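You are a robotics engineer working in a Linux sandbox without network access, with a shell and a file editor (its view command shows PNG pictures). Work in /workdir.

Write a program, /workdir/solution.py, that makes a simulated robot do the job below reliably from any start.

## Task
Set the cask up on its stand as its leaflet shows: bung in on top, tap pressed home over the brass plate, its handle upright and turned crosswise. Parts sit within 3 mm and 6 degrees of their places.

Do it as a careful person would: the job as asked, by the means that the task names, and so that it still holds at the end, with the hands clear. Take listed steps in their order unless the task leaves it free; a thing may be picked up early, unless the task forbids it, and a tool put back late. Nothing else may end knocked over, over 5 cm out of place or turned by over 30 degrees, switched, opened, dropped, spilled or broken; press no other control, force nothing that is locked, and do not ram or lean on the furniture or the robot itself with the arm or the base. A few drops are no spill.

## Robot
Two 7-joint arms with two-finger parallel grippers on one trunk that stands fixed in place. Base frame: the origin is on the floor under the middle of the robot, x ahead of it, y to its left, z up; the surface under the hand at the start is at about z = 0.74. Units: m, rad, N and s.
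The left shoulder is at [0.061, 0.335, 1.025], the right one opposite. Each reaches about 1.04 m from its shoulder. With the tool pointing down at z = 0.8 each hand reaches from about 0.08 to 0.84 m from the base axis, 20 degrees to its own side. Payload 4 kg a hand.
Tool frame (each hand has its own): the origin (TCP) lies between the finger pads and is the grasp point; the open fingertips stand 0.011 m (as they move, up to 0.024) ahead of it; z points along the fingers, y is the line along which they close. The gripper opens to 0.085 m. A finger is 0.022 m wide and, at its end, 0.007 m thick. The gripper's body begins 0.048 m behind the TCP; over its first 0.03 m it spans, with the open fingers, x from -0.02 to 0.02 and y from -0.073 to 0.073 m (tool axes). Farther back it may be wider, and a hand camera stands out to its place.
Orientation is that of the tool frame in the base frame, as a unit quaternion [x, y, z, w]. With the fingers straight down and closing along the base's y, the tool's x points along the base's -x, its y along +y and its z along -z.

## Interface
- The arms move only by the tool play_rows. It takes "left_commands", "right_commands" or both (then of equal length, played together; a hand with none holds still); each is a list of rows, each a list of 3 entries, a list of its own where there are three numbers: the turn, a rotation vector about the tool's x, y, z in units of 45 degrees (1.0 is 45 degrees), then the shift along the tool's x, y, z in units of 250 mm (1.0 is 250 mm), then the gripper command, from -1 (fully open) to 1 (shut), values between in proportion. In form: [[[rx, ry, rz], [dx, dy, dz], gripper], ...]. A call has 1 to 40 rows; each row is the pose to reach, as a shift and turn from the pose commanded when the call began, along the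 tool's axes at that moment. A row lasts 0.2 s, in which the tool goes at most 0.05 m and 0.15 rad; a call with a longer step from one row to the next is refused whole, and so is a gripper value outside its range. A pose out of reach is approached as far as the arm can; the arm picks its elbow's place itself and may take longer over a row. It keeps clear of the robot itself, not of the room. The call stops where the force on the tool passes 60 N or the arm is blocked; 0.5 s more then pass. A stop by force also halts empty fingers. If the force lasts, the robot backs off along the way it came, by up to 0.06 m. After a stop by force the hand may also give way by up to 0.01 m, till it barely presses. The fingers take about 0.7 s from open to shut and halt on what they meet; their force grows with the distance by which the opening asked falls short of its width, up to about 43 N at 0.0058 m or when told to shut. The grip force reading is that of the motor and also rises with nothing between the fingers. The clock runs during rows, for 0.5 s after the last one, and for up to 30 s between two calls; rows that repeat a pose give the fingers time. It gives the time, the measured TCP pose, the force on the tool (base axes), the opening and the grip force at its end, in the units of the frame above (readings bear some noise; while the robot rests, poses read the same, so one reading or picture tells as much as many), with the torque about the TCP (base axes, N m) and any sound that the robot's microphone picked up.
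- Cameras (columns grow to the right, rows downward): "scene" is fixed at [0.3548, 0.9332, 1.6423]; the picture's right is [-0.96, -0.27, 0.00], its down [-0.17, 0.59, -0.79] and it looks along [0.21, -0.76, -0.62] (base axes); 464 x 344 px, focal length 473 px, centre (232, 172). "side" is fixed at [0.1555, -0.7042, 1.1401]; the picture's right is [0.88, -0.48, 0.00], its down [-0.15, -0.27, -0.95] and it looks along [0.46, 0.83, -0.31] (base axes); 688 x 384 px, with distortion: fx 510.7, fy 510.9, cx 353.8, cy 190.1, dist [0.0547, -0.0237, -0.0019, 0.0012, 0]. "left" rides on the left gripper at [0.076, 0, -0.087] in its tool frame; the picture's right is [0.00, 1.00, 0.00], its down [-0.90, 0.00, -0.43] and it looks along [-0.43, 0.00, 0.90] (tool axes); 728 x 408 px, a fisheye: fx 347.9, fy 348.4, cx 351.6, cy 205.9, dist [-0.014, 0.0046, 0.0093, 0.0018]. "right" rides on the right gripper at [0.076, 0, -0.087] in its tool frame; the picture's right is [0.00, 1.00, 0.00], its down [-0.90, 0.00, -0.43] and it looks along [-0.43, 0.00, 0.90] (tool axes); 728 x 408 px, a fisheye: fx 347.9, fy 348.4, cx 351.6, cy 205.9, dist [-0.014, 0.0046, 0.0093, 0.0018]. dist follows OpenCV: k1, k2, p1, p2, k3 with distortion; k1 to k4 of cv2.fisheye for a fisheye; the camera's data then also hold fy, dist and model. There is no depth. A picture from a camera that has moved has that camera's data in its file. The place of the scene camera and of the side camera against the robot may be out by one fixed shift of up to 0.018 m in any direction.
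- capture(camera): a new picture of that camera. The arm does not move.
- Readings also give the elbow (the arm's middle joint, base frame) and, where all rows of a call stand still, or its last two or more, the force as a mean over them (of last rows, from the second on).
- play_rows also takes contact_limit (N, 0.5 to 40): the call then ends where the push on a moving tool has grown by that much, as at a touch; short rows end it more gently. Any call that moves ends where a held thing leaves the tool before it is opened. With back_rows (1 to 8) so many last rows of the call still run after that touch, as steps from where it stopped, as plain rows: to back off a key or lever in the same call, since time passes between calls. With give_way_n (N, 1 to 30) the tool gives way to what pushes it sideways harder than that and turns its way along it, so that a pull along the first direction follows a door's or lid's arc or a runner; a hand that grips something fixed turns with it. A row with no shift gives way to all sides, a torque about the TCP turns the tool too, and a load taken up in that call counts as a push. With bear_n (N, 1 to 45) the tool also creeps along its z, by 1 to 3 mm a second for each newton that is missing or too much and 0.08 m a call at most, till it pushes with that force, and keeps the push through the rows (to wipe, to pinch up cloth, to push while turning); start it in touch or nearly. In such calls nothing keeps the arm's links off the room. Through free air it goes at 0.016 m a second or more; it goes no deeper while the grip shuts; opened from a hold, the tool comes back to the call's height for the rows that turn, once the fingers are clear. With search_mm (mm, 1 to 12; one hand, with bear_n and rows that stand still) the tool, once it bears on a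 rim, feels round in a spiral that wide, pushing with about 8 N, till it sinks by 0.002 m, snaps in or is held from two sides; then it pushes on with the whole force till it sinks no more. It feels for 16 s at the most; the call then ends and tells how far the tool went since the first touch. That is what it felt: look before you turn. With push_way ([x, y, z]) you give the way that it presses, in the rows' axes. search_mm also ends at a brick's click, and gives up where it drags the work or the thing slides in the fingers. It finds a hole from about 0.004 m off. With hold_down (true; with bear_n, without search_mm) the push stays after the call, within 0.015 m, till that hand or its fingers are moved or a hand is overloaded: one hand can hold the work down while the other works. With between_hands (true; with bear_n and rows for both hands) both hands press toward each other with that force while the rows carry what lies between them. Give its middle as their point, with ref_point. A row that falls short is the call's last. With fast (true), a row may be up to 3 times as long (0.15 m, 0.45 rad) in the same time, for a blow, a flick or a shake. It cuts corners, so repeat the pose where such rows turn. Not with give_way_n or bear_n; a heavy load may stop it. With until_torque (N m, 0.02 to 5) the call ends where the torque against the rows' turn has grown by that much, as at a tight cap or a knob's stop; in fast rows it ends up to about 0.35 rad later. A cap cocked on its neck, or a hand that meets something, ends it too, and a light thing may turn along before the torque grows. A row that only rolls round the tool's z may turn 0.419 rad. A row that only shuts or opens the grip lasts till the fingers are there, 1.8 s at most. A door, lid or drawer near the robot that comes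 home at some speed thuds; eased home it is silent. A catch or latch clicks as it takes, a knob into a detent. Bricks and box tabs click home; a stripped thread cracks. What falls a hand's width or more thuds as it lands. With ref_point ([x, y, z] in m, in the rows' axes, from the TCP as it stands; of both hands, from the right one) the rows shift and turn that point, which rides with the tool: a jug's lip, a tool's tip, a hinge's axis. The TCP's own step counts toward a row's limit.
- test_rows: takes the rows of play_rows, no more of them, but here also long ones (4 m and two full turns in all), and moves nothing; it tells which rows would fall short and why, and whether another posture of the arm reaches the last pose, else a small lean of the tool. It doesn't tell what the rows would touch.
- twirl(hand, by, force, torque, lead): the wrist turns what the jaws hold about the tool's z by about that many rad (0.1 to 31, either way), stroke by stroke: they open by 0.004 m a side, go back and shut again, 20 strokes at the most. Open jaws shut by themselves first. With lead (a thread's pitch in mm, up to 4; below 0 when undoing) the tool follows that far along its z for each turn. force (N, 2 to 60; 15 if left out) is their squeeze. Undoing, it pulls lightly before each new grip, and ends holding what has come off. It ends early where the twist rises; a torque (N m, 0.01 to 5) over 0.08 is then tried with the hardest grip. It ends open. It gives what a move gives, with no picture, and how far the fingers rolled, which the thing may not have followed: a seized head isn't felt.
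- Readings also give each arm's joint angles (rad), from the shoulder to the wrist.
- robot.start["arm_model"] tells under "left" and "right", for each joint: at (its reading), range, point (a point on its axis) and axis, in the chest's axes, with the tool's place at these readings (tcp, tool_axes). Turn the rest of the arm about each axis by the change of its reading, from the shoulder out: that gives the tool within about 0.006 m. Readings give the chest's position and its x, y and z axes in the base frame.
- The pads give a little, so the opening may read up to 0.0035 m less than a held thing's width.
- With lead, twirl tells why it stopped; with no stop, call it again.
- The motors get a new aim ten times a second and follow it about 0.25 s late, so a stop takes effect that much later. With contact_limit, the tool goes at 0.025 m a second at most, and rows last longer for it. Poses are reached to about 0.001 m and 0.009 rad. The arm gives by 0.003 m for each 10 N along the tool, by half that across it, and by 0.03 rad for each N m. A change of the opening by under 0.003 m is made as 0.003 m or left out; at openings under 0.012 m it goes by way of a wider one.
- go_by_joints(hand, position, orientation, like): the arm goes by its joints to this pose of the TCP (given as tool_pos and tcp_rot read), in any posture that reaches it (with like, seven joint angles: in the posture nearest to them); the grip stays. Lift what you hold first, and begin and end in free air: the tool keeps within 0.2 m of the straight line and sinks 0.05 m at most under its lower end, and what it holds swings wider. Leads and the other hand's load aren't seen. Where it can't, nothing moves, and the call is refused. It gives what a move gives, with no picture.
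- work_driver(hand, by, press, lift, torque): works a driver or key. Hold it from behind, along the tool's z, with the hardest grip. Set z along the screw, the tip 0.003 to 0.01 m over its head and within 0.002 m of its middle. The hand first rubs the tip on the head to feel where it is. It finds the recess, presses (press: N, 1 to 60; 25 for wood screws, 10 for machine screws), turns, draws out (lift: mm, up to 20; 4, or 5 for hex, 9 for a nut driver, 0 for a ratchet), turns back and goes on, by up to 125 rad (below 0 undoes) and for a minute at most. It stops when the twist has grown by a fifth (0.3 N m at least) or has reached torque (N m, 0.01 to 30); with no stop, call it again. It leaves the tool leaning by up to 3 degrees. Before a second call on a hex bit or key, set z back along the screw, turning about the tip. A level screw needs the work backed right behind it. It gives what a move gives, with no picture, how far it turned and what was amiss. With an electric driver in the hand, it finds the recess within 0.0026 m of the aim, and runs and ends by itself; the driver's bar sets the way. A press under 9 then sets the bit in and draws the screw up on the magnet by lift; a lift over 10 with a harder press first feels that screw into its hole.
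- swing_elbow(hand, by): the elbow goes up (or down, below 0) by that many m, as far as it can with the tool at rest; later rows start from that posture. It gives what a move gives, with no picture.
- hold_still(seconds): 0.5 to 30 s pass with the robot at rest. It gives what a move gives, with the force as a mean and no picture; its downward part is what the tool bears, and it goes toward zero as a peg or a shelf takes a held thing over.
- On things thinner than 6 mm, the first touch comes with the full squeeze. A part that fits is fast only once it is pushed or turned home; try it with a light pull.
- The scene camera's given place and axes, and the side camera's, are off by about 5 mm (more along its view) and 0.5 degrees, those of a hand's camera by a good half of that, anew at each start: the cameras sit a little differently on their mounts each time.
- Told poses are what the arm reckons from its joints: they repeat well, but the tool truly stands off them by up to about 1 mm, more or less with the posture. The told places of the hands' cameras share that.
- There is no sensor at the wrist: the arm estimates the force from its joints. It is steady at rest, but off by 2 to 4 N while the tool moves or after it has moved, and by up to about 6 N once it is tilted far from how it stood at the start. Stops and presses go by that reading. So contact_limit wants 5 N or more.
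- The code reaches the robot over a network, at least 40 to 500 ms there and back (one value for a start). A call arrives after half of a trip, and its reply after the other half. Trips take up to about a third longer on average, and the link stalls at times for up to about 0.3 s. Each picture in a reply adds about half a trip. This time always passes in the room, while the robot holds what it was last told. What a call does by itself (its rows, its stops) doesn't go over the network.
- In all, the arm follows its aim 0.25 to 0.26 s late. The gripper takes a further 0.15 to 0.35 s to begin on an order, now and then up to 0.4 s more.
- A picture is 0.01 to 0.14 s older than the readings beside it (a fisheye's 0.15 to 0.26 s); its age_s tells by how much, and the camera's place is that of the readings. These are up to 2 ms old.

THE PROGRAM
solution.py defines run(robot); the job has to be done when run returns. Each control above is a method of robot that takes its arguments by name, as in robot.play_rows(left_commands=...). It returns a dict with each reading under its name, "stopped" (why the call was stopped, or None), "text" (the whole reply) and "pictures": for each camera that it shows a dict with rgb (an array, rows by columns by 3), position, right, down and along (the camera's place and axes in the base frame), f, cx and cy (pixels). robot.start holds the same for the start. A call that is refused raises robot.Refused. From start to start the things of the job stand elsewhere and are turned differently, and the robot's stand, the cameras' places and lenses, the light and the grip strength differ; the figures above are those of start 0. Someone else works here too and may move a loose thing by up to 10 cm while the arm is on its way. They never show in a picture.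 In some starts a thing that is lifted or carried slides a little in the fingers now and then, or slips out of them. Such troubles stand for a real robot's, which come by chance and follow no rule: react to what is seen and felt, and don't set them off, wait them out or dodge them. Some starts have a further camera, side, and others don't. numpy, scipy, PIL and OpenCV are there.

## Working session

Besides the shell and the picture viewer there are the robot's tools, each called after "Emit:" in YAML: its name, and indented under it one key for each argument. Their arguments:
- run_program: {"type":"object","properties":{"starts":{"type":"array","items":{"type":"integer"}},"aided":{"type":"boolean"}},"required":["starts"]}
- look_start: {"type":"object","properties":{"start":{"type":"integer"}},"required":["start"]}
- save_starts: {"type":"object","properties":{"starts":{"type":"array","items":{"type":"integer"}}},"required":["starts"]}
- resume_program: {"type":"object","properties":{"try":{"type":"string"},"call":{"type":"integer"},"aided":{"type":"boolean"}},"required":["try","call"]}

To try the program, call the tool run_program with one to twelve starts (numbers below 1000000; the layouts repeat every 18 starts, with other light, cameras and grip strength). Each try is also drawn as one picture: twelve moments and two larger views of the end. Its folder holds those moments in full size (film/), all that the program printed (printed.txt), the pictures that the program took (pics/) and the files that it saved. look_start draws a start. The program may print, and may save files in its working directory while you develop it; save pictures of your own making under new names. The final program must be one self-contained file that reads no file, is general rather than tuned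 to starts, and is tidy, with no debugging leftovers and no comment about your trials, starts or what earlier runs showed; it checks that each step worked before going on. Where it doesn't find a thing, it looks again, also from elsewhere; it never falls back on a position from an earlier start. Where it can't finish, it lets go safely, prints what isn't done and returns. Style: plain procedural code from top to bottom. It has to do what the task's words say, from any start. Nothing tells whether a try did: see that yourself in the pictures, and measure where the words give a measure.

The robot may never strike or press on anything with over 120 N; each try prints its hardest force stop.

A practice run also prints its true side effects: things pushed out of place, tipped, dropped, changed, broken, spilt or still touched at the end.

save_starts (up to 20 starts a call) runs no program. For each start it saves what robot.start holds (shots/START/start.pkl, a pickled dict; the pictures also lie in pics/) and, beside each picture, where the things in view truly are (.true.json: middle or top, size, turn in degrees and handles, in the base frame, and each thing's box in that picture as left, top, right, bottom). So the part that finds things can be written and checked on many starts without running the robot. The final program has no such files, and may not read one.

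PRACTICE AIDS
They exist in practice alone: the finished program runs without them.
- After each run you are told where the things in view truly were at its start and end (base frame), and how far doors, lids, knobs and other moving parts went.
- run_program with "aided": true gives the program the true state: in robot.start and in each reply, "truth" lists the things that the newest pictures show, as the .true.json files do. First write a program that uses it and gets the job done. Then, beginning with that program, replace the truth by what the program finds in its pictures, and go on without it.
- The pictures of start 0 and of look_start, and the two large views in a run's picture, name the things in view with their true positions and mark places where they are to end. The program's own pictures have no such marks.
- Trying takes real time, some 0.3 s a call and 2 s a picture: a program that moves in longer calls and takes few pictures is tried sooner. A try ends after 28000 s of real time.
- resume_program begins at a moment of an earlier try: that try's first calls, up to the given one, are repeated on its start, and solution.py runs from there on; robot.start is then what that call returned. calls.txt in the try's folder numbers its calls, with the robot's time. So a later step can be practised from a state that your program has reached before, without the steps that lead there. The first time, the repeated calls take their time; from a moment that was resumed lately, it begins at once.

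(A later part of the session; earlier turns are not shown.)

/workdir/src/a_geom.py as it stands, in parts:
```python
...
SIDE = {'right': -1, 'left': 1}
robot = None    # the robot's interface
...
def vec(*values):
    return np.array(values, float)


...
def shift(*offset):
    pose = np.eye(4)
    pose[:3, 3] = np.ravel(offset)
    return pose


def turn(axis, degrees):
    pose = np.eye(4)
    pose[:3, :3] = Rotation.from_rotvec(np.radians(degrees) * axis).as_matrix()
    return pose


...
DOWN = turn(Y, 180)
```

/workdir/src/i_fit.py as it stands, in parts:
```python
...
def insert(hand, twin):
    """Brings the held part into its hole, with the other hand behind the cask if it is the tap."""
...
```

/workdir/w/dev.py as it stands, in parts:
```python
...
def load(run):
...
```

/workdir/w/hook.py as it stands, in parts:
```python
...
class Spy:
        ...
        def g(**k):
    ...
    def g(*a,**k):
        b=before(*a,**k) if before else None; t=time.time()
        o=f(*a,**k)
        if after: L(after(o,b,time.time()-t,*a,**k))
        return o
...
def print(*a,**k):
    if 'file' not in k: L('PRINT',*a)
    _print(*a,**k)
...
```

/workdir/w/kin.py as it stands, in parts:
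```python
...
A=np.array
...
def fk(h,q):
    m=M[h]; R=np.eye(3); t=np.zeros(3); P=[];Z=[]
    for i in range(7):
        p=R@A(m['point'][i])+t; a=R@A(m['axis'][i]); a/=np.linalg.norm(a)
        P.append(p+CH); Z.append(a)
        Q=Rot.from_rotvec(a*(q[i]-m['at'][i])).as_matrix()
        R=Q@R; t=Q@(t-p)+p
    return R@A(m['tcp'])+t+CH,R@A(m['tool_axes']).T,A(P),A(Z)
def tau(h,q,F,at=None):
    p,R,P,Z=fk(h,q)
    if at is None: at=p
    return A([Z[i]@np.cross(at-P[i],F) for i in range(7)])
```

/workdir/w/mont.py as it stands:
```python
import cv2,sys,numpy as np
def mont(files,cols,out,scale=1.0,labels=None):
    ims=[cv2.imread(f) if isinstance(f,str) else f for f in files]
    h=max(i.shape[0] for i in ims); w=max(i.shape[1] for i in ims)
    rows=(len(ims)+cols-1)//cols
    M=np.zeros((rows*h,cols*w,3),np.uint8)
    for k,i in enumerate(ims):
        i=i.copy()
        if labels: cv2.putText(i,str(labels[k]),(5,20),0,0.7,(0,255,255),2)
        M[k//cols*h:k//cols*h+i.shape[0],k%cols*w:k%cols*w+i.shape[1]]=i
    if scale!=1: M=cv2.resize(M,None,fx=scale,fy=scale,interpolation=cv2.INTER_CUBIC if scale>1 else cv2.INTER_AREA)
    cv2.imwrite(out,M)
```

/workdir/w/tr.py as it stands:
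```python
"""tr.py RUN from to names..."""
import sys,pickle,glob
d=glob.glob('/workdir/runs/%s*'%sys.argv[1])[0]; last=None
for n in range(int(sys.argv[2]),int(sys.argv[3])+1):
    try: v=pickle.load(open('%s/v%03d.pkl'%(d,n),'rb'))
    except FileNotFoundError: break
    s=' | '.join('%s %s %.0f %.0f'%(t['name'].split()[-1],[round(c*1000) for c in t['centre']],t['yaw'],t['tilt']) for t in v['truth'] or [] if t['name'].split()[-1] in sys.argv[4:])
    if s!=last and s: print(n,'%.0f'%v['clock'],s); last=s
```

Emit:
run_program:
  starts: [0,1,2,3,5,8]
  aided: true

```text
start 0: the program ran to its end; ended at 547 s after 458 calls; force stops 0; side effects: cask bung is still touched; picture: runs/022_start0/film.png
truly, at the start (base frame, m): cask cradle middle [0.589, -0.2, 0.781], turned -90.0 degrees; cask cradle middle [0.664, -0.2, 0.781], turned -90.0 degrees; small oak cask middle [0.559, 0.22, 0.803], turned -90.0 degrees; tap handle middle [0.421, 0.03, 0.775], turned -105.0 degrees; wooden bung middle [0.603, -0.286, 0.765], turned 48.0 degrees; wooden cask tap middle [0.47, -0.16, 0.761], turned -90.0 degrees; cask plinth middle [0.559, 0.0, 0.759], turned -90.0 degrees; cask work board middle [0.559, 0.0, 0.756], turned -90.0 degrees
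truly, at the end (base frame, m): cask cradle middle [0.551, 0.001, 0.786], turned -90.0 degrees; cask cradle middle [0.632, 0.002, 0.786], turned -90.0 degrees; small oak cask middle [0.558, -0.002, 0.85], turned 102.0 degrees; tap handle middle [0.64, 0.02, 0.831], turned 104.0 degrees; wooden bung middle [0.515, 0.013, 0.954], turned -147.0 degrees; wooden cask tap middle [0.631, 0.018, 0.829], turned 103.0 degrees; cask plinth middle [0.561, 0.001, 0.759], turned -90.0 degrees; cask work board middle [0.559, 0.0, 0.756], turned -90.0 degrees
Trying again: the cask does not lie right yet
Trying again: the bung does not sit right
Trying again: the bung is not where it was
Trying again: the cask is not where it was
CRASH ~~~^^^^^^^^^^^^^^^^^^^^^^^^^^
  File "solution.py", line 921, in find
    support = search(views, name, spot - (0.24, 0.17, 0), spot + (0.24, 0.17, 0))
  File "solution.py", line 1752, in g
    o=f(*a,**k)
  File "solution.py", line 622, in search
    found = candidates(views, name, rest, low, high)
  File "solution.py", line 582, in candidates
    keep = (wood & framed).sum(0) > 0.4 * framed.sum(0)
            ~~~~~^~~~~~~~
TypeError: ufunc 'bitwise_and' not supported for the input types, and the inputs could not be safely coerced to any supported types according to the casting rule ''safe''

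544 s robot, 494 s real, done 4 setbacks ['cask', 'bung', 'bung', 'bung']

start 1: the program ran to its end; ended at 247 s after 178 calls; force stops 0; side effects: none; picture: runs/022_start1/film.png
truly, at the start (base frame, m): cask cradle middle [0.489, -0.2, 0.781], turned -90.0 degrees; cask cradle middle [0.564, -0.2, 0.781], turned -90.0 degrees; small oak cask middle [0.459, 0.22, 0.803], turned -90.0 degrees; tap handle middle [0.478, -0.32, 0.775], turned -168.0 degrees; wooden bung middle [0.472, -0.116, 0.765], turned -151.0 degrees; wooden cask tap middle [0.37, -0.16, 0.761], turned -90.0 degrees; cask plinth middle [0.459, 0.0, 0.759], turned -90.0 degrees; cask work board middle [0.459, 0.0, 0.756], turned -90.0 degrees; cask leaflet middle [0.775, 0.044, 0.873], turned -82.0 degrees
truly, at the end (base frame, m): cask cradle middle [0.481, -0.2, 0.781], turned -90.0 degrees; cask cradle middle [0.529, 0.0, 0.786], turned -90.0 degrees; small oak cask middle [0.459, 0.22, 0.803], turned -90.0 degrees; tap handle middle [0.478, -0.32, 0.775], turned -168.0 degrees; wooden bung middle [0.472, -0.116, 0.765], turned -151.0 degrees; wooden cask tap middle [0.37, -0.16, 0.761], turned -90.0 degrees; chocolate carton middle [0.384, 0.745, 0.75], turned -90.0 degrees
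Trying again: the right arm was stopped: stopped in row 4 (right hand): the held thing left the tool; the commanded pose is now the measured one
Trying again: the right hand did not reach its pose
CRASH ~~~^^^^^^^^^^^^^^^^^^^^^^^^^^
  File "solution.py", line 921, in find
    support = search(views, name, spot - (0.24, 0.17, 0), spot + (0.24, 0.17, 0))
  File "solution.py", line 1752, in g
    o=f(*a,**k)
  File "solution.py", line 622, in search
    found = candidates(views, name, rest, low, high)
  File "solution.py", line 582, in candidates
    keep = (wood & framed).sum(0) > 0.4 * framed.sum(0)
            ~~~~~^~~~~~~~
TypeError: ufunc 'bitwise_and' not supported for the input types, and the inputs could not be safely coerced to any supported types according to the casting rule ''safe''

246 s robot, 220 s real, done 1 setbacks ['second cradle', 'second cradle']

start 2: the program ran to its end; ended at 961 s after 767 calls; force stops 0; side effects: none; picture: runs/022_start2/film.png
truly, at the start (base frame, m): cask cradle middle [0.489, -0.15, 0.781], turned -90.0 degrees; cask cradle middle [0.564, -0.15, 0.781], turned -90.0 degrees; small oak cask middle [0.459, 0.27, 0.803], turned -90.0 degrees; tap handle middle [0.397, -0.345, 0.765], turned 135.0 degrees; wooden bung middle [0.446, -0.26, 0.765], turned 144.0 degrees; wooden cask tap middle [0.37, -0.11, 0.761], turned -90.0 degrees; cask leaflet middle [0.748, 0.17, 0.873], turned -92.0 degrees; cask plinth middle [0.459, 0.05, 0.759], turned -90.0 degrees; cask work board middle [0.459, 0.05, 0.756], turned -90.0 degrees
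truly, at the end (base frame, m): cask cradle middle [0.448, 0.056, 0.786], turned -90.0 degrees; cask cradle middle [0.528, 0.055, 0.786], turned -90.0 degrees; small oak cask middle [0.488, 0.056, 0.848], turned -90.0 degrees; tap handle middle [0.391, 0.049, 0.788], turned -60.0 degrees; wooden bung middle [0.488, 0.057, 0.902], turned -27.0 degrees; wooden cask tap middle [0.395, 0.051, 0.797], turned -61.0 degrees
Trying again: the tap does not sit right
Trying again: the tap does not sit right
Trying again: the tap does not sit right
Trying again: the tap does not sit right
Trying again: the tap does not sit right
Trying again: the bung does not sit right
Trying again: the tap is not where it was
Trying again: the right hand cannot get where it is needed
Trying again: the right hand cannot get where it is needed
Trying again: the right hand cannot get where it is needed
Trying again: the fingers did not close on the tap
Trying again: there is no way to take the tap
Not done: tap, last check
961 s robot, 917 s real, done 5 setbacks ['tap', 'tap', 'tap', 'tap', 'tap', 'bung', 'last check', 'tap', 'tap', 'tap', 'tap', 'tap']

start 3: the program ran to its end; ended at 1010 s after 789 calls; force stops 0; side effects: none; picture: runs/022_start3/film.png
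truly, at the start (base frame, m): cask cradle middle [0.539, -0.15, 0.781], turned -90.0 degrees; cask cradle middle [0.614, -0.15, 0.781], turned -90.0 degrees; small oak cask middle [0.509, 0.27, 0.803], turned -90.0 degrees; tap handle middle [0.543, -0.302, 0.775], turned -5.0 degrees; wooden bung middle [0.596, -0.27, 0.765], turned 85.0 degrees; wooden cask tap middle [0.42, -0.11, 0.761], turned -90.0 degrees; cask plinth middle [0.509, 0.05, 0.759], turned -90.0 degrees; cask work board middle [0.509, 0.05, 0.756], turned -90.0 degrees
truly, at the end (base frame, m): cask cradle middle [0.499, 0.055, 0.786], turned -90.0 degrees; cask cradle middle [0.579, 0.054, 0.786], turned -90.0 degrees; small oak cask middle [0.54, 0.055, 0.848], turned -91.0 degrees; tap handle middle [0.451, 0.058, 0.85], turned 90.0 degrees; wooden bung middle [0.54, 0.055, 0.902], turned 130.0 degrees; wooden cask tap middle [0.46, 0.057, 0.847], turned -93.0 degrees
Trying again: the cask does not lie right yet
Trying again: the cask does not lie right yet
Trying again: the tap does not sit right
Trying again: the tap does not sit right
Trying again: the tap does not sit right
Trying again: the tap does not sit right
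Trying again: the handle does not sit right
Trying again: the handle does not sit right
Trying again: the handle does not sit right
The cask is set up.
1010 s robot, 923 s real, done 6 setbacks ['cask', 'cask', 'tap', 'tap', 'tap', 'tap', 'handle', 'handle', 'handle']

start 5: the program ran to its end; ended at 620 s after 517 calls; force stops 0; side effects: none; picture: runs/022_start5/film.png
truly, at the start (base frame, m): cask cradle middle [0.489, -0.15, 0.781], turned -90.0 degrees; cask cradle middle [0.564, -0.15, 0.781], turned -90.0 degrees; small oak cask middle [0.459, 0.27, 0.803], turned -90.0 degrees; tap handle middle [0.607, -0.23, 0.756], turned -87.0 degrees; wooden bung middle [0.341, -0.278, 0.765], turned -14.0 degrees; wooden cask tap middle [0.37, -0.11, 0.761], turned -90.0 degrees; cask plinth middle [0.459, 0.05, 0.759], turned -90.0 degrees; cask work board middle [0.459, 0.05, 0.756], turned -90.0 degrees; cask leaflet middle [0.828, 0.113, 0.873], turned -85.0 degrees
truly, at the end (base frame, m): cask cradle middle [0.449, 0.052, 0.786], turned -90.0 degrees; cask cradle middle [0.529, 0.052, 0.786], turned -90.0 degrees; small oak cask middle [0.489, 0.052, 0.848], turned -90.0 degrees; tap handle middle [0.402, 0.052, 0.852], turned 90.0 degrees; wooden bung middle [0.49, 0.052, 0.902], turned 37.0 degrees; wooden cask tap middle [0.411, 0.052, 0.848], turned -90.0 degrees
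Trying again: the cask is not where it was
Trying again: the cask does not lie right yet
Trying again: the tap is not where it was
The cask is set up.
620 s robot, 565 s real, done 6 setbacks ['cask', 'cask', 'handle']

start 8: the program ran to its end; ended at 607 s after 657 calls; force stops 0; side effects: cask key is still touched; picture: runs/022_start8/film.png
truly, at the start (base frame, m): cask cradle middle [0.489, -0.1, 0.781], turned -90.0 degrees; cask cradle middle [0.564, -0.1, 0.781], turned -90.0 degrees; small oak cask middle [0.459, 0.32, 0.803], turned -90.0 degrees; tap handle middle [0.594, 0.061, 0.775], turned 59.0 degrees; wooden bung middle [0.558, -0.203, 0.765], turned 123.0 degrees; wooden cask tap middle [0.37, -0.06, 0.761], turned -90.0 degrees; cask plinth middle [0.459, 0.1, 0.759], turned -90.0 degrees; cask work board middle [0.459, 0.1, 0.756], turned -90.0 degrees; cask leaflet middle [0.831, 0.17, 0.873], turned -104.0 degrees
truly, at the end (base frame, m): cask cradle middle [0.449, 0.103, 0.786], turned -90.0 degrees; cask cradle middle [0.529, 0.102, 0.786], turned -90.0 degrees; small oak cask middle [0.488, 0.102, 0.848], turned -90.0 degrees; tap handle middle [0.611, 0.05, 0.932], turned 59.0 degrees; wooden bung middle [0.558, -0.202, 0.765], turned 123.0 degrees; wooden cask tap middle [0.409, 0.103, 0.846], turned -91.0 degrees; cask plinth middle [0.458, 0.102, 0.759], turned -90.0 degrees; cask work board middle [0.459, 0.1, 0.756], turned -90.0 degrees; cask leaflet middle [0.831, 0.17, 0.873], turned -104.0 degrees
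Trying again: the tap does not sit right
Trying again: the tap does not sit right
Trying again: the tap does not sit right
Trying again: the cask does not lie right yet
Trying again: the right hand cannot get where it is needed
Trying again: there is no place to put the handle down
Trying again: there is no place to put the handle down
Trying again: there is no place to put the handle down
Trying again: there is no place to put the handle down
Trying again: there is no place to put the handle down
Trying again: there is no place to put the handle down
Trying again: there is no place to put the handle down
Trying again: there is no place to put the handle down
Trying again: there is no place to put the handle down
there is no place to put the handle down
the right hand did not reach its pose
Not done: handle, bung, last check
607 s robot, 647 s real, done 4 setbacks ['tap', 'tap', 'tap', 'cask', 'handle', 'handle', 'handle', 'handle', 'handle', 'handle', 'handle', 'handle', 'handle', 'handle']
```

```bash
cd /workdir; for s in 0 2 3 5 8; do echo == $s; grep -e PRESS -e "MISFIT tap" -e "heard" runs/022_start$s/log.txt | sed 's/, / /g' | cut -c1-150; done; awk '/plan tap/{f=1} f' runs/022_start2/log.txt | grep -v -e "reach .* True"  | sed 's/, / /g; s/ True//' | cut -c1-165 | head -42
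```

```text
== 0
337     !! 284 ['heard: snap'] None
340 PRESS snap True forces [(-22 19) (-24 22) (-27 26) (-28 28) (0 -1)]
356 MISFIT tap 0.2 mm 0.3 deg [-0.1 -0.0 -0.2]
== 2
304 PRESS snap False forces [(-30 37) (-30 36) (-31 37) (-2 4) (-2 4)]
320 MISFIT tap 2.8 mm 1.8 deg [-2.6 0.2 -1.0]
363 PRESS snap False forces [(-31 34) (-31 36) (-31 37) (-2 3) (-2 3)]
378 MISFIT tap 2.7 mm 4.3 deg [-2.4 0.6 -1.0]
422 PRESS snap False forces [(-31 38) (-31 38) (-32 38) (-4 4) (-4 4)]
437 MISFIT tap 2.5 mm 1.9 deg [-2.1 0.6 -1.2]
479 PRESS snap False forces [(-32 38) (-33 38) (-33 38) (-3 4) (-3 4)]
495 MISFIT tap 2.5 mm 0.9 deg [-2.3 0.3 -0.9]
538 PRESS snap False forces [(-31 37) (-31 38) (-31 38) (-2 4) (-2 4)]
553 MISFIT tap 2.6 mm 3.1 deg [-2.2 1.0 -0.9]
596 PRESS snap False forces [(-33 38) (-33 38) (-33 38) (-3 4) (-2 4)]
611 MISFIT tap 2.5 mm 1.7 deg [-2.2 0.8 -0.9]
== 3
434 PRESS snap False forces [(-29 36) (-30 36) (-29 36) (1 3) (0 3)]
451 MISFIT tap 2.5 mm 0.7 deg [-2.0 0.3 -1.4]
501 PRESS snap False forces [(-31 35) (-30 34) (-31 34) (-1 0) (-1 0)]
518 MISFIT tap 2.4 mm 3.1 deg [-1.9 0.5 -1.5]
563 PRESS snap False forces [(-30 35) (-30 35) (-30 35) (0 1) (0 1)]
580 MISFIT tap 2.4 mm 3.1 deg [-1.8 0.5 -1.5]
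625 PRESS snap False forces [(-30 35) (-30 36) (-30 36) (-2 2) (-2 2)]
641 MISFIT tap 2.6 mm 2.3 deg [-2.0 0.3 -1.6]
689 PRESS snap False forces [(-30 34) (-30 35) (-30 35) (-1 2) (-1 2)]
706 MISFIT tap 2.6 mm 2.5 deg [-2.1 0.6 -1.4]
909 MISFIT tap 1.3 mm 3.8 deg [-1.0 0.5 -0.6]
1005 MISFIT tap 1.7 mm 2.6 deg [-1.0 1.3 -0.6]
== 5
368     !! 305 ['heard: snap'] None
372 PRESS snap True forces [(-26 27) (-29 30) (-30 32) (-31 34) (0 1)]
387 MISFIT tap 0.7 mm 1.5 deg [0.5 0.0 -0.5]
429 MISFIT tap 0.5 mm 1.2 deg [0.4 -0.2 -0.1]
615 MISFIT tap 0.3 mm 0.9 deg [0.1 -0.2 -0.2]
== 8
289 PRESS snap False forces [(-32 35) (-32 36) (-32 35) (-5 3) (-5 3)]
304 MISFIT tap 2.7 mm 1.0 deg [-2.6 0.1 -0.6]
345 PRESS snap False forces [(-30 35) (-30 35) (-30 35) (-2 2) (-2 3)]
359 MISFIT tap 2.2 mm 2.2 deg [-1.8 0.3 -1.2]
399 PRESS snap False forces [(-32 35) (-32 36) (-31 36) (-3 2) (-3 3)]
413 MISFIT tap 2.5 mm 0.7 deg [-2.5 0.0 -0.5]
454 PRESS snap False forces [(-32 36) (-33 35) (-32 35) (-2 2) (-2 3)]
469 MISFIT tap 2.4 mm 1.8 deg [-2.1 0.4 -1.2]
230 plan tap 1s right open 38 hold [-22.0 0.0 18.7] pick yaw -0 [-0.2 -0.1] goal yaw -0 [-0.6 0.1]
240   refit tap v[39] 0.95 d [-0.1 -0.2 -0.0] [-0.0 0.1 -0.1] err [-0.6 0.5 0.2] tilt 90
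243   refit tap v[39 40] 0.88 d [0.1 0.2 0.0] [0.2 -0.1 -0.0] err [-0.5 0.7 0.3] tilt 90
254   refit cask v[41] 0.91 d [0.0 0.3 0.2] [-0.0 -0.1 -0.0] err [0.4 -0.0 -0.2] tilt 90
254   grip v[41] 0.46 0s w 22.0 d [-4.9 0.5 6.1] [0.0 2.5 -0.1] err [3.3 0.5 -3.9] tilt 86
266   refit cask v[41 42] 0.93 d [0.0 0.0 -0.0] [-0.0 -0.0 0.0] err [0.4 0.0 -0.3] tilt 90
267   refit cask v[43] 0.97 d [0.2 0.6 0.2] [-0.0 -0.0 0.0] err [0.6 0.6 -0.1] tilt 90
267   grip v[42 43] 0.92 0s w 22.0 d [4.0 -0.0 -3.9] [0.0 1.5 -0.1] err [-0.4 0.4 0.1] tilt 89
274   advance left gone 4.7 of 5.5 lag [-1.1 -0.3 0.1] F [3.2 -0.1 0.3] moved [-4.7 0.0 -0.4]
285   advance right gone 23.6 of 28.0 lag [4.5 -0.1 0.4] F [-9.6 -1.9 -0.5] moved [23.6 0.3 0.1]
286     two r p [387.3 51.5 867.2] lag [5.9 -0.4 0.7] F [-11.4 -2.1 0.4] l p [578.6 58.7 858.5] lag [-6.8 -1.1 -0.7] F [10.1 -1.6 0.4]
288     two r p [386.8 51.7 867.4] lag [7.4 -0.8 0.7] F [-13.9 -2.0 0.0] l p [577.6 59.4 858.7] lag [-8.8 -2.0 -0.8] F [14.2 -1.7 -0.9]
289     two r p [385.7 51.7 867.5] lag [9.5 -1.1 0.7] F [-16.8 -1.6 -0.5] l p [576.6 59.7 859.4] lag [-10.8 -2.9 -1.6] F [18.3 -1.4 -1.8]
290     two r p [385.7 51.7 867.4] lag [10.8 -1.4 0.8] F [-18.7 -2.0 0.8] l p [576.6 59.8 859.3] lag [-13.4 -3.8 -1.9] F [21.2 -1.7 -1.8]
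292     two r p [385.6 51.7 867.5] lag [12.3 -1.7 0.7] F [-23.4 -2.7 0.7] l p [576.3 59.8 859.5] lag [-15.8 -4.7 -2.6] F [24.2 -2.1 -1.9]
293     two r p [385.3 51.7 867.8] lag [14.0 -2.0 0.4] F [-24.5 -1.8 0.3] l p [575.6 59.6 859.0] lag [-17.6 -5.4 -2.6] F [25.8 -1.6 -1.3]
294     two r p [385.0 51.7 867.8] lag [16.0 -2.3 0.2] F [-27.3 -2.7 1.9] l p [575.1 59.6 859.4] lag [-19.5 -6.2 -3.2] F [30.0 -1.0 -1.3]
295     two r p [385.2 51.6 867.8] lag [17.5 -2.5 0.1] F [-29.1 -3.2 3.0] l p [575.2 59.7 859.5] lag [-21.8 -7.0 -3.8] F [32.4 -0.6 -1.4]
296     two r p [384.6 51.5 867.9] lag [19.8 -2.7 -0.2] F [-30.2 -2.9 3.4] l p [574.2 59.7 860.2] lag [-23.2 -7.8 -5.0] F [35.0 0.9 -0.6]
298     two r p [384.3 51.6 868.0] lag [22.2 -2.9 -0.6] F [-30.2 -2.3 5.0] l p [573.9 58.6 859.6] lag [-24.8 -7.5 -5.4] F [36.3 0.1 0.6]
299     two r p [382.8 51.8 868.3] lag [25.9 -3.4 -1.2] F [-30.1 -2.0 5.7] l p [572.0 58.9 859.2] lag [-24.7 -8.0 -5.6] F [36.7 -0.5 1.0]
300     two r p [382.3 52.0 867.3] lag [29.4 -3.9 -0.6] F [-30.4 -2.5 6.0] l p [571.3 58.6 858.8] lag [-25.0 -8.0 -5.6] F [36.3 0.3 0.9]
302     two r p [381.9 51.9 867.6] lag [32.8 -4.3 -0.8] F [-30.6 -2.2 6.2] l p [570.7 58.6 858.8] lag [-25.4 -8.2 -5.7] F [37.1 0.9 1.4]
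302     !! 238 ['stopped in row 4 (right hand): the arm was blocked; the commanded pose is now the measured one'] stopped in row 4 (right hand): the arm was blocked;
304     two r p [381.3 51.5 867.9] lag [0.0 0.0 0.0] F [-1.6 0.7 0.6] l p [570.4 58.4 858.7] lag [0.0 0.0 0.0] F [3.6 -1.1 -0.7]
304     two r p [380.9 51.6 868.0] lag [0.4 -0.1 -0.1] F [-1.7 0.6 0.6] l p [569.8 58.4 858.5] lag [0.6 0.0 0.2] F [4.1 -1.3 -0.9]
304 PRESS snap False forces [(-30 37) (-30 36) (-31 37) (-2 4) (-2 4)]
320   refit plinth v[44 45] 0.93 d [-0.4 0.7 0.0] [0.0 -0.0 -0.0] err [-0.0 0.3 0.1] tilt 0
320   refit cask v[44 45] 0.89 d [-5.0 0.3 0.2] [0.0 0.0 -0.2] err [0.4 0.3 -0.1] tilt 90
320   refit tap v[44 45] 0.91 d [-2.6 0.2 -1.0] [1.8 -0.4 -0.0] err [-0.7 1.2 1.0] tilt 93
320 MISFIT tap 2.8 mm 1.8 deg [-2.6 0.2 -1.0]
320 PRINT Trying again: the tap does not sit right
320 plan tap 0s right open 38 hold [-22.0 0.0 15.7] pick yaw -0 [1.1 -0.3] goal yaw -0 [-0.6 0.0]
323   refit tap v[46] 0.88 d [-0.6 0.1 0.2] [0.0 -0.2 -0.1] err [-1.3 1.3 1.2] tilt 93
326   refit tap v[46 47] 0.83 d [0.2 -0.1 -0.3] [0.0 -0.2 0.0] err [-1.1 1.2 0.9] tilt 93
340   advance left gone 3.0 of 5.5 lag [-1.0 -0.1 -0.7] F [4.0 -0.5 0.6] moved [-3.0 -0.2 1.1]
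343   advance right gone 1.7 of 6.4 lag [5.4 -0.3 -0.4] F [-8.9 -3.1 1.8] moved [1.7 0.3 0.4]
344     two r p [382.4 52.7 862.6] lag [7.0 -0.2 -0.6] F [-12.0 -2.9 0.3] l p [572.7 58.5 858.8] lag [-3.9 -0.8 -0.8] F [9.1 -2.2 0.1]
346     two r p [384.0 52.8 862.9] lag [8.4 -0.3 -1.0] F [-15.7 -4.5 1.7] l p [574.0 58.8 859.2] lag [-6.2 -1.3 -1.4] F [11.6 -2.8 -0.3]
347     two r p [384.9 52.9 862.7] lag [10.5 -0.5 -1.1] F [-19.4 -5.9 4.3] l p [574.7 59.5 858.9] lag [-7.9 -2.4 -1.5] F [14.7 -2.5 -0.7]
348     two r p [385.4 53.2 863.0] lag [12.6 -0.9 -1.6] F [-21.2 -5.3 4.2] l p [575.2 59.3 858.7] lag [-9.7 -3.1 -1.5] F [17.2 -2.1 -0.4]
350     two r p [385.7 53.3 862.9] lag [14.6 -1.2 -1.9] F [-24.5 -6.5 6.1] l p [575.4 59.5 859.2] lag [-11.6 -4.0 -2.2] F [19.8 -2.6 -0.4]
```

```bash
cd /workdir; python3 -c "
import pickle
s=pickle.load(open('shots/2/start.pkl','rb'))
m=s['arm_model']
print(m.keys())
for k,v in m['right'].items():
    if isinstance(v,list) and isinstance(v[0],dict):
        for j in v: print(j)
    else: print(k,v)
print([k for k in s])
"; sed -n 225,240p runs/022_start2/calls.txt | cut -c1-200; cat w/state.py; cat w/e7.py | head -40; ls w
```

```text
dict_keys(['left', 'right'])
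at [-0.23824, 0.55624, -0.88331, 1.4399, 0.43197, 1.34722, 2.47575]
range [[-3.05433, 3.05433], [-2.19911, 2.19911], [-3.05433, 3.05433], [0.03491, 2.53073], [-3.05433, 3.05433], [-2.04204, 2.04204], [-3.05433, 3.05433]]
point [[0.06, -0.33, -0.1284], [0.0587, -0.3352, 0.0], [0.1652, -0.3676, 0.1787], [0.27, -0.3889, 0.3599], [0.4267, -0.2585, 0.3164], [0.5079, -0.1946, 0.293], [0.5078, -0.1944, 0.1255]]
axis [[0.0, 0.0, 1.0], [0.2361, 0.9717, 0.0], [-0.5131, 0.1246, -0.8493], [-0.488, 0.7716, 0.4081], [-0.767, -0.6022, 0.2214], [-0.6176, 0.7865, -0.0002], [-0.0004, -0.0001, 1.0]]
slides [False, False, False, False, False, False, False]
tcp [0.5079, -0.1944, -0.0165]
tool_axes [[-1.0, 0.0001, -0.0004], [0.0001, 1.0, 0.0001], [0.0004, 0.0001, -1.0]]
['stopped', 'text', 'clock', 'left_tool_pos', 'left_tcp_rot', 'left_wrist_force', 'left_ft_torque', 'left_width', 'left_gripper_force', 'left_joint angles', 'left_elbow', 'right_tool_pos', 'right_tcp_rot', 'right_wrist_force', 'right_ft_torque', 'right_width', 'right_gripper_force', 'right_joint angles', 'right_elbow', 'chest position', 'chest axes', 'pictures', 'arm_model']
225 286.4 s play_rows
226 287.9 s play_rows
227 289.2 s play_rows
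228 290.4 s play_rows
229 291.6 s play_rows
230 292.9 s play_rows
231 294.1 s play_rows
232 295.3 s play_rows
233 296.5 s play_rows
234 297.7 s play_rows
235 298.9 s play_rows
236 300.4 s play_rows
237 301.8 s play_rows
238 303.7 s play_rows
239 304.5 s play_rows
240 305.5 s play_rows
"""state.py RUN n > snippet that restores the program's state"""
import sys,pickle,glob,numpy as np
d=pickle.load(open(glob.glob('/workdir/runs/%s*/v%03d.pkl'%(sys.argv[1],int(sys.argv[2])))[0],'rb'))
print('''
def restore(r):
    global robot
    robot=Spy(r); now.update(r.start); array=np.array''')
for k in('world','mount','bias'): print('    %s.update({%s})'%(k,', '.join('%r: array(%r)'%(a,b.tolist()) for a,b in d[k].items())))
print("    for h in SIDE: aim[h]=tool(h); asked[h]=width(h)")
def tr(tag):
    T=robot.capture(camera='right')['truth']
    L(tag,' | '.join('%s %s %.0f %.0f'%(t['name'].split()[-1],[round(c*1000) for c in t['centre']],t['yaw'],t['tilt']) for t in T if t['name'].split()[-1] in('handle','bung','cask')),'F',r1(force('right'),1))
def run(r):
    restore(r)
    for p in ('tap','handle','bung'): world[p]=seat(p)
    look_at('right',apply(world['leaflet'],vec(0.065,0,0.13)),-5,25,0.3)
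    look_at('right',world['handle'][:3,3],-5,5,0.22)
    for i in range(6): tr('rest'); note(robot.hold_still(seconds=10))
    asked.update(left=0.0,right=0.0)
    p=world['cask']@shift(0.0,0,0.069+0.026)@turn(X,-25)@turn(Z,10)@DOWN@shift(0,0,-0.006)
    p=shift(0,0.011,0)@p
    travel('left',shift(0,0,0.03)@p); move('left',p,pace=0.01); advance('left',-Z,0.04,0.02); tr('held down')
    p=world['handle']@shift(-0.008,0,0.025+0.03)@turn(Y,-15)@DOWN
    travel('right',shift(0,0,0.03)@p); move('right',p,pace=0.01)
    for i in range(12):
        advance('right',-Z,0.003,0.02); tr('press')
    move('right',shift(-0.01,0,0.03)@tool('right'),pace=0.01); tr('off')
    for i in range(4): advance('left',-Z,0.004,0.04)
    move('left',shift(0,0,0.03)@tool('left'),pace=0.01); tr('off')
    for i in range(3): note(robot.hold_still(seconds=10)); tr('rest')
all13.pkl
base.py
bundle.pkl
bundle.py
cam.py
dev.py
e1.py
e2.py
e3.py
e4.py
e5.py
e6.py
e7.py
fix.py
hook.py
kin.py
lg.sh
m1.png
m2.png
mk.sh
mont.py
mount7.pkl
post.py
pr.sh
replay.py
show.py
st.py
state.py
sub.py
sum.sh
t1.py
t10.py
t11.py
t12.py
t2.py
t3.py
t4.py
t5.py
t6.py
t7.py
t8.py
t9.py
tr.py
```

```bash
cd /workdir; cat w/kin.py | head -60; cat > solution.py <<'EOF'
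def run(robot):
    s=robot.start
    for k in s:
        if k.startswith(('left','right')): print(k,s[k])
    print('arm_model' in s)
EOF
```

```text
import numpy as np, pickle
from scipy.spatial.transform import Rotation as Rot
A=np.array
M=pickle.load(open('/workdir/shots/7/start.pkl','rb'))['arm_model']
CH=A([0,0,1.0248])
def fk(h,q):
    m=M[h]; R=np.eye(3); t=np.zeros(3); P=[];Z=[]
    for i in range(7):
        p=R@A(m['point'][i])+t; a=R@A(m['axis'][i]); a/=np.linalg.norm(a)
        P.append(p+CH); Z.append(a)
        Q=Rot.from_rotvec(a*(q[i]-m['at'][i])).as_matrix()
        R=Q@R; t=Q@(t-p)+p
    return R@A(m['tcp'])+t+CH,R@A(m['tool_axes']).T,A(P),A(Z)
def tau(h,q,F,at=None):
    p,R,P,Z=fk(h,q)
    if at is None: at=p
    return A([Z[i]@np.cross(at-P[i],F) for i in range(7)])
```

Emit:
resume_program:
  try: "022_start2"
  call: 237
  aided: true

```text
start 2: the program ran to its end; ended at 302 s after 0 calls; force stops 0; side effects: cask barrel is still touched; cask tap is still touched; picture: runs/023_start2/film.png
truly, at the start (base frame, m): cask cradle middle [0.489, -0.15, 0.781], turned -90.0 degrees; cask cradle middle [0.564, -0.15, 0.781], turned -90.0 degrees; small oak cask middle [0.459, 0.27, 0.803], turned -90.0 degrees; tap handle middle [0.397, -0.345, 0.765], turned 135.0 degrees; wooden bung middle [0.446, -0.26, 0.765], turned 144.0 degrees; wooden cask tap middle [0.37, -0.11, 0.761], turned -90.0 degrees; cask leaflet middle [0.748, 0.17, 0.873], turned -92.0 degrees; cask plinth middle [0.459, 0.05, 0.759], turned -90.0 degrees; cask work board middle [0.459, 0.05, 0.756], turned -90.0 degrees
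truly, at the end (base frame, m): cask cradle middle [0.447, 0.051, 0.786], turned -90.0 degrees; cask cradle middle [0.528, 0.051, 0.786], turned -90.0 degrees; small oak cask middle [0.484, 0.051, 0.848], turned -90.0 degrees; tap handle middle [0.397, -0.345, 0.765], turned 135.0 degrees; wooden bung middle [0.446, -0.26, 0.765], turned 144.0 degrees; wooden cask tap middle [0.405, 0.052, 0.848], turned -90.0 degrees; cask plinth middle [0.458, 0.051, 0.759], turned -90.0 degrees; cask work board middle [0.459, 0.05, 0.756], turned -90.0 degrees; cask leaflet middle [0.748, 0.17, 0.873], turned -92.0 degrees
left_tool_pos [0.5705, 0.0585, 0.8588]
left_tcp_rot [0.014, 0.952, -0.302, -0.041]
left_wrist_force [37.1, 0.9, 1.4]
left_ft_torque [0.06, -0.22, -0.15]
left_width 0.076
left_gripper_force 1.1
left_joint angles [-0.33, 1.086, -1.038, 1.436, 0.34, 0.855, 2.669]
left_elbow [0.4069, 0.4579, 1.226]
right_tool_pos [0.3819, 0.0519, 0.8677]
right_tcp_rot [0.002, 1.0, -0.006, -0.007]
right_wrist_force [-30.6, -2.2, 6.2]
right_ft_torque [0.3, 0.14, 0.02]
right_width 0.022
right_gripper_force 51.0
right_joint angles [0.278, 0.963, -1.159, 1.536, 0.899, 1.269, 1.567]
right_elbow [0.392, -0.2449, 1.269]
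left joints allow a turn about the tool's z of [0.873, -6.283]
right joints allow a turn about the tool's z of [6.109, -1.571]
True
```

```bash
cd /workdir; cat > w/t13.py <<'EOF'
import sys; sys.path.insert(0,'/workdir/w')
from kin import *
np.set_printoptions(precision=2,suppress=True,linewidth=160)
for h,q,F,T,off in (('left',[-0.33,1.086,-1.038,1.436,0.34,0.855,2.669],[37.1,0.9,1.4],[0.06,-0.22,-0.15],0),('right',[0.278,0.963,-1.159,1.536,0.899,1.269,1.567],[-30.6,-2.2,6.2],[0.3,0.14,0.02],0)):
    p,R,P,Z=fk(h,q); print(h,np.round(p,4)); 
    print(' ext',tau(h,q,A(F))+Z@A(T))
    print(' grav hand', A([Z[i]@np.cross(p-0.17*R[:,2]-P[i],[0,0,-15]) for i in range(7)]))
    print(P,Z)
EOF
python3 w/t13.py
```

```text
left [0.57 0.06 0.86]
 ext [-10.39  -6.67   2.84 -19.93   4.17 -10.18   0.24]
 grav hand [ 0.    6.61  4.6   2.61  0.86  0.42 -0.  ]
[[0.06 0.33 0.9 ]
 [0.06 0.34 1.02]
 [0.23 0.4  1.12]
 [0.41 0.46 1.23]
 [0.53 0.31 1.15]
 [0.6  0.24 1.11]
 [0.58 0.14 0.97]] [[ 0.    0.   -1.  ]
 [-0.32  0.95  0.  ]
 [ 0.84  0.29  0.47]
 [ 0.22  0.61 -0.76]
 [ 0.61 -0.69 -0.38]
 [ 0.46  0.7  -0.54]
 [-0.09 -0.57 -0.81]]
right [0.38 0.05 0.87]
 ext [11.    2.18 -9.04  9.11 -9.19  0.4   0.03]
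 grav hand [ 0.    6.26  3.6   2.72  0.03 -0.02  0.  ]
[[ 0.06 -0.33  0.9 ]
 [ 0.06 -0.34  1.02]
 [ 0.23 -0.29  1.14]
 [ 0.39 -0.24  1.27]
 [ 0.39 -0.05  1.21]
 [ 0.39  0.06  1.18]
 [ 0.38  0.05  1.01]] [[ 0.    0.    1.  ]
 [-0.27  0.96  0.  ]
 [-0.79 -0.23 -0.57]
 [-0.61  0.24  0.75]
 [ 0.   -0.95  0.31]
 [-1.   -0.    0.01]
 [ 0.01  0.01  1.  ]]
```

```bash
cd /workdir; python3 w/tr.py 022_start2 0 200 plinth; python3 w/tr.py 022_start3 0 200 plinth;  python3 w/tr.py 022_start5 0 200 plinth; grep -e "plan" -e PRINT runs/022_start3/log.txt | cut -c1-60
```

```text
0 3 plinth [459, 50, 759] -90 0
23 173 plinth [459, 51, 759] -90 0
44 317 plinth [458, 51, 759] -90 0
48 375 plinth [458, 52, 759] -90 0
52 434 plinth [459, 53, 759] -90 0
56 492 plinth [458, 53, 759] -90 0
60 550 plinth [458, 54, 759] -90 0
64 608 plinth [458, 55, 759] -90 0
78 735 plinth [458, 56, 759] -90 0
0 3 plinth [509, 50, 759] -90 0
23 188 plinth [509, 51, 759] -90 0
76 515 plinth [509, 52, 759] -90 0
80 576 plinth [509, 53, 759] -90 0
84 638 plinth [509, 54, 759] -90 0
88 702 plinth [508, 55, 759] -90 0
131 988 plinth [509, 55, 759] -90 0
0 3 plinth [459, 50, 759] -90 0
23 179 plinth [460, 51, 759] -90 0
63 384 plinth [459, 51, 759] -90 0
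59 plan first cradle 6s right open 28 hold [0.0, 0.0, 13.0] 
133 plan second cradle 0s right open 28 hold [0.0, 0.0, 13.0
251 PRINT Trying again: the cask does not lie right yet
302 PRINT Trying again: the cask does not lie right yet
354 plan tap 1s right open 38 hold [-22.0, 0.0, 18.7] pick y
451 PRINT Trying again: the tap does not sit right
451 plan tap 0s right open 38 hold [-20.7, 0.0, 15.4] pick y
518 PRINT Trying again: the tap does not sit right
518 plan tap 0s right open 38 hold [-20.7, 0.0, 15.4] pick y
580 PRINT Trying again: the tap does not sit right
580 plan tap 0s right open 38 hold [-20.7, 0.0, 15.4] pick y
641 PRINT Trying again: the tap does not sit right
641 plan tap 0s right open 38 hold [-22.0, 0.0, 15.7] pick y
706 plan handle 0s right open 52 hold [4.0, -0.0, 30.7] pick
774 plan bung 2s right open 48 hold [-0.0, 0.0, 27.2] pick y
909 PRINT Trying again: the handle does not sit right
909 plan handle 0s right open 52 hold [-4.0, 0.0, 30.7] pick
939 PRINT Trying again: the handle does not sit right
939 plan handle 1s right open 52 hold [-4.0, 0.0, 30.7] pick
965 PRINT Trying again: the handle does not sit right
965 plan handle 0s right open 52 hold [-9.9, 0.0, 29.2] pick
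1010 PRINT The cask is set up.
1010 PRINT 1010 s robot, 923 s real, done 6 setbacks ['cask'
```

```bash
cd /workdir; cat > w/t14.py <<'EOF'
import sys; sys.path.insert(0,'/workdir/w')
from dev import *
import kin
from kin import fk,A
def ik(h,T,q,ez=None):
    q=A(q,float)
    for i in range(150):
        p,R,P,Zs=fk(h,q)
        e=np.r_[T[:3,3]-p,Rotation.from_matrix(T[:3,:3]@R.T).as_rotvec()]
        J=np.r_[np.cross(Zs,p-P).T,Zs.T]
        if ez is not None:
            r=np.r_[np.cross(Zs[:3],P[3]-P[:3])[:,2],0,0,0,0]; J=np.r_[J,r[None]]; e=np.r_[e,ez-P[3,2]]
        if np.abs(e).max()<1e-4: return q
        d=J.T@np.linalg.solve(J@J.T+1e-4*np.eye(len(e)),e); q+=d*min(1,0.2/np.abs(d).max())
    return None
def cap(h,q,at,d):
    p,R,P,Zs=fk(h,q)
    u=A([Zs[i]@np.cross(at-P[i],d) for i in range(7)]); g=A([Zs[i]@np.cross(p-0.17*R[:,2]-P[i],[0,0,-13]) for i in range(7)])
    return min((9-np.sign(u[i])*g[i])/abs(u[i]) for i in (4,5))
Q={'left':[-0.33,1.086,-1.038,1.436,0.34,0.855,2.669],'right':[0.278,0.963,-1.159,1.536,0.899,1.269,1.567]}
if __name__=='__main__':
  for B in ((0.409,0),(0.459,-0.05),(0.459,0.1),(0.559,0),(0.559,0.15)):
    print('B',B)
    for role,h,opts in (('push','right',((0,0),(45,0),(60,0),(45,25),(0,45))),('stop','left',((0,8),(35,8),(60,8)))):
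      for tilt,lean in opts:
        if role=='push': at=vec(B[0]-0.0775,B[1],0.848); T=shift(at)@turn(X,-tilt*SIDE[h])@turn(Y,-lean)@DOWN@shift(0.011,0,-0.008); d=-X
        else: at=vec(B[0]+0.105,B[1],0.848); T=shift(at)@turn(X,-tilt*SIDE[h])@turn(Y,lean)@DOWN@shift(-0.011,0,0.014); d=X
        q=ik(h,T,Q[h]); out=[]
        for ez in np.arange(1.35,0.84,-0.05):
            r=ik(h,T,q,ez) if q is not None else None
            if r is not None: q=r
            out.append('%3.0f'%min(99,cap(h,r,at,d)) if r is not None and abs(r[5])<2.04 else '  .')
        print('  %s t%2d l%2d'%(role,tilt,lean),' '.join(out))
EOF
python3 w/t14.py
```

```text
B (0.409, 0)
  push t 0 l 0  35  32  31  31  32  33  35   .   .   .   .
  push t45 l 0  91  29  38  50  57  46  39  34  31  29  29
  push t60 l 0   .  44  49  32  29  38  53  56  44  37  32
  push t45 l25  42  32  30  30  30  31  32  34  36   .   .
  push t 0 l45  38  38  38  38  38   .   .   .   .   .   .
  stop t 0 l 8   .   .  39  34  32  32  33   .   .   .   .
  stop t35 l 8   .  30  34  42  48  40  35  33  31  31  33
  stop t60 l 8   .   .  38  31  30  32  37  42  49  42  37
B (0.459, -0.05)
  push t 0 l 0  36  32  30  29  30  31  33   .   .   .   .
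  push t45 l 0  67  33  67  84  57  45  38  33  31  29  28
  push t60 l 0   .  44  75  99  30  84  80  57  46  38  34
  push t45 l25  42  30  30  31  32  35  38  41  40  38  37
  push t 0 l45  38  38  39  39  40   .   .   .   .   .   .
  stop t 0 l 8   .   .   .  42  36  35  36   .   .   .   .
  stop t35 l 8   .   .  31  37  45  42  37  34  32  33   .
  stop t60 l 8   .   .   .  31  30  31  35  40  45  43  38
B (0.459, 0.1)
  push t 0 l 0   .  32  30  29  29  30  32   .   .   .   .
  push t45 l 0  67  82  51  60  58  46  38  34  31  29  28
  push t60 l 0   .  44  73  33  29  38  52  56  44  37  32
  push t45 l25  40  30  30  30  32  33  36  39  43  39  36
  push t 0 l45   .  46  46  47  48   .   .   .   .   .   .
  stop t 0 l 8   .   .  42  38  35  34  35   .   .   .   .
  stop t35 l 8   .   .  31  35  39  45  39  36  34  34   .
  stop t60 l 8   .   .   .  32  30  31  33  35  39  42  41
B (0.559, 0)
  push t 0 l 0   .  34  30  29  28  29  30   .   .   .   .
  push t45 l 0   .  31  30  44  61  47  39  35  32  30  29
  push t60 l 0   .  38  61  39  28  33  44  56  48  40  36
  push t45 l25  50  30  30  34  38  43  43  37  33  31  30
  push t 0 l45  44  47  50  52  52  51   .   .   .   .   .
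  stop t 0 l 8   .   .   .   .   .   .   .   .   .   .   .
  stop t35 l 8   .   .   .  30  33  37  40  43  43   .   .
  stop t60 l 8   .   .   .   .  30  30  31  34  36  38  39
B (0.559, 0.15)
  push t 0 l 0   .   .  32  29  29  29  30   .   .   .   .
  push t45 l 0   .  31  33  85  58  45  38  34  31  29  29
  push t60 l 0   .   .  72  62  29  99  80  57  45  38  34
  push t45 l25   .  30  30  33  36  40  45  38  34  32  30
  push t 0 l45   .  58  48  45  44  43  44   .   .   .   .
  stop t 0 l 8   .   .   .  33  37  39  40   .   .   .   .
  stop t35 l 8   .   .   .  30  32  34  37  39  40   .   .
  stop t60 l 8   .   .   .   .  31  30  31  32  34  35  36
```

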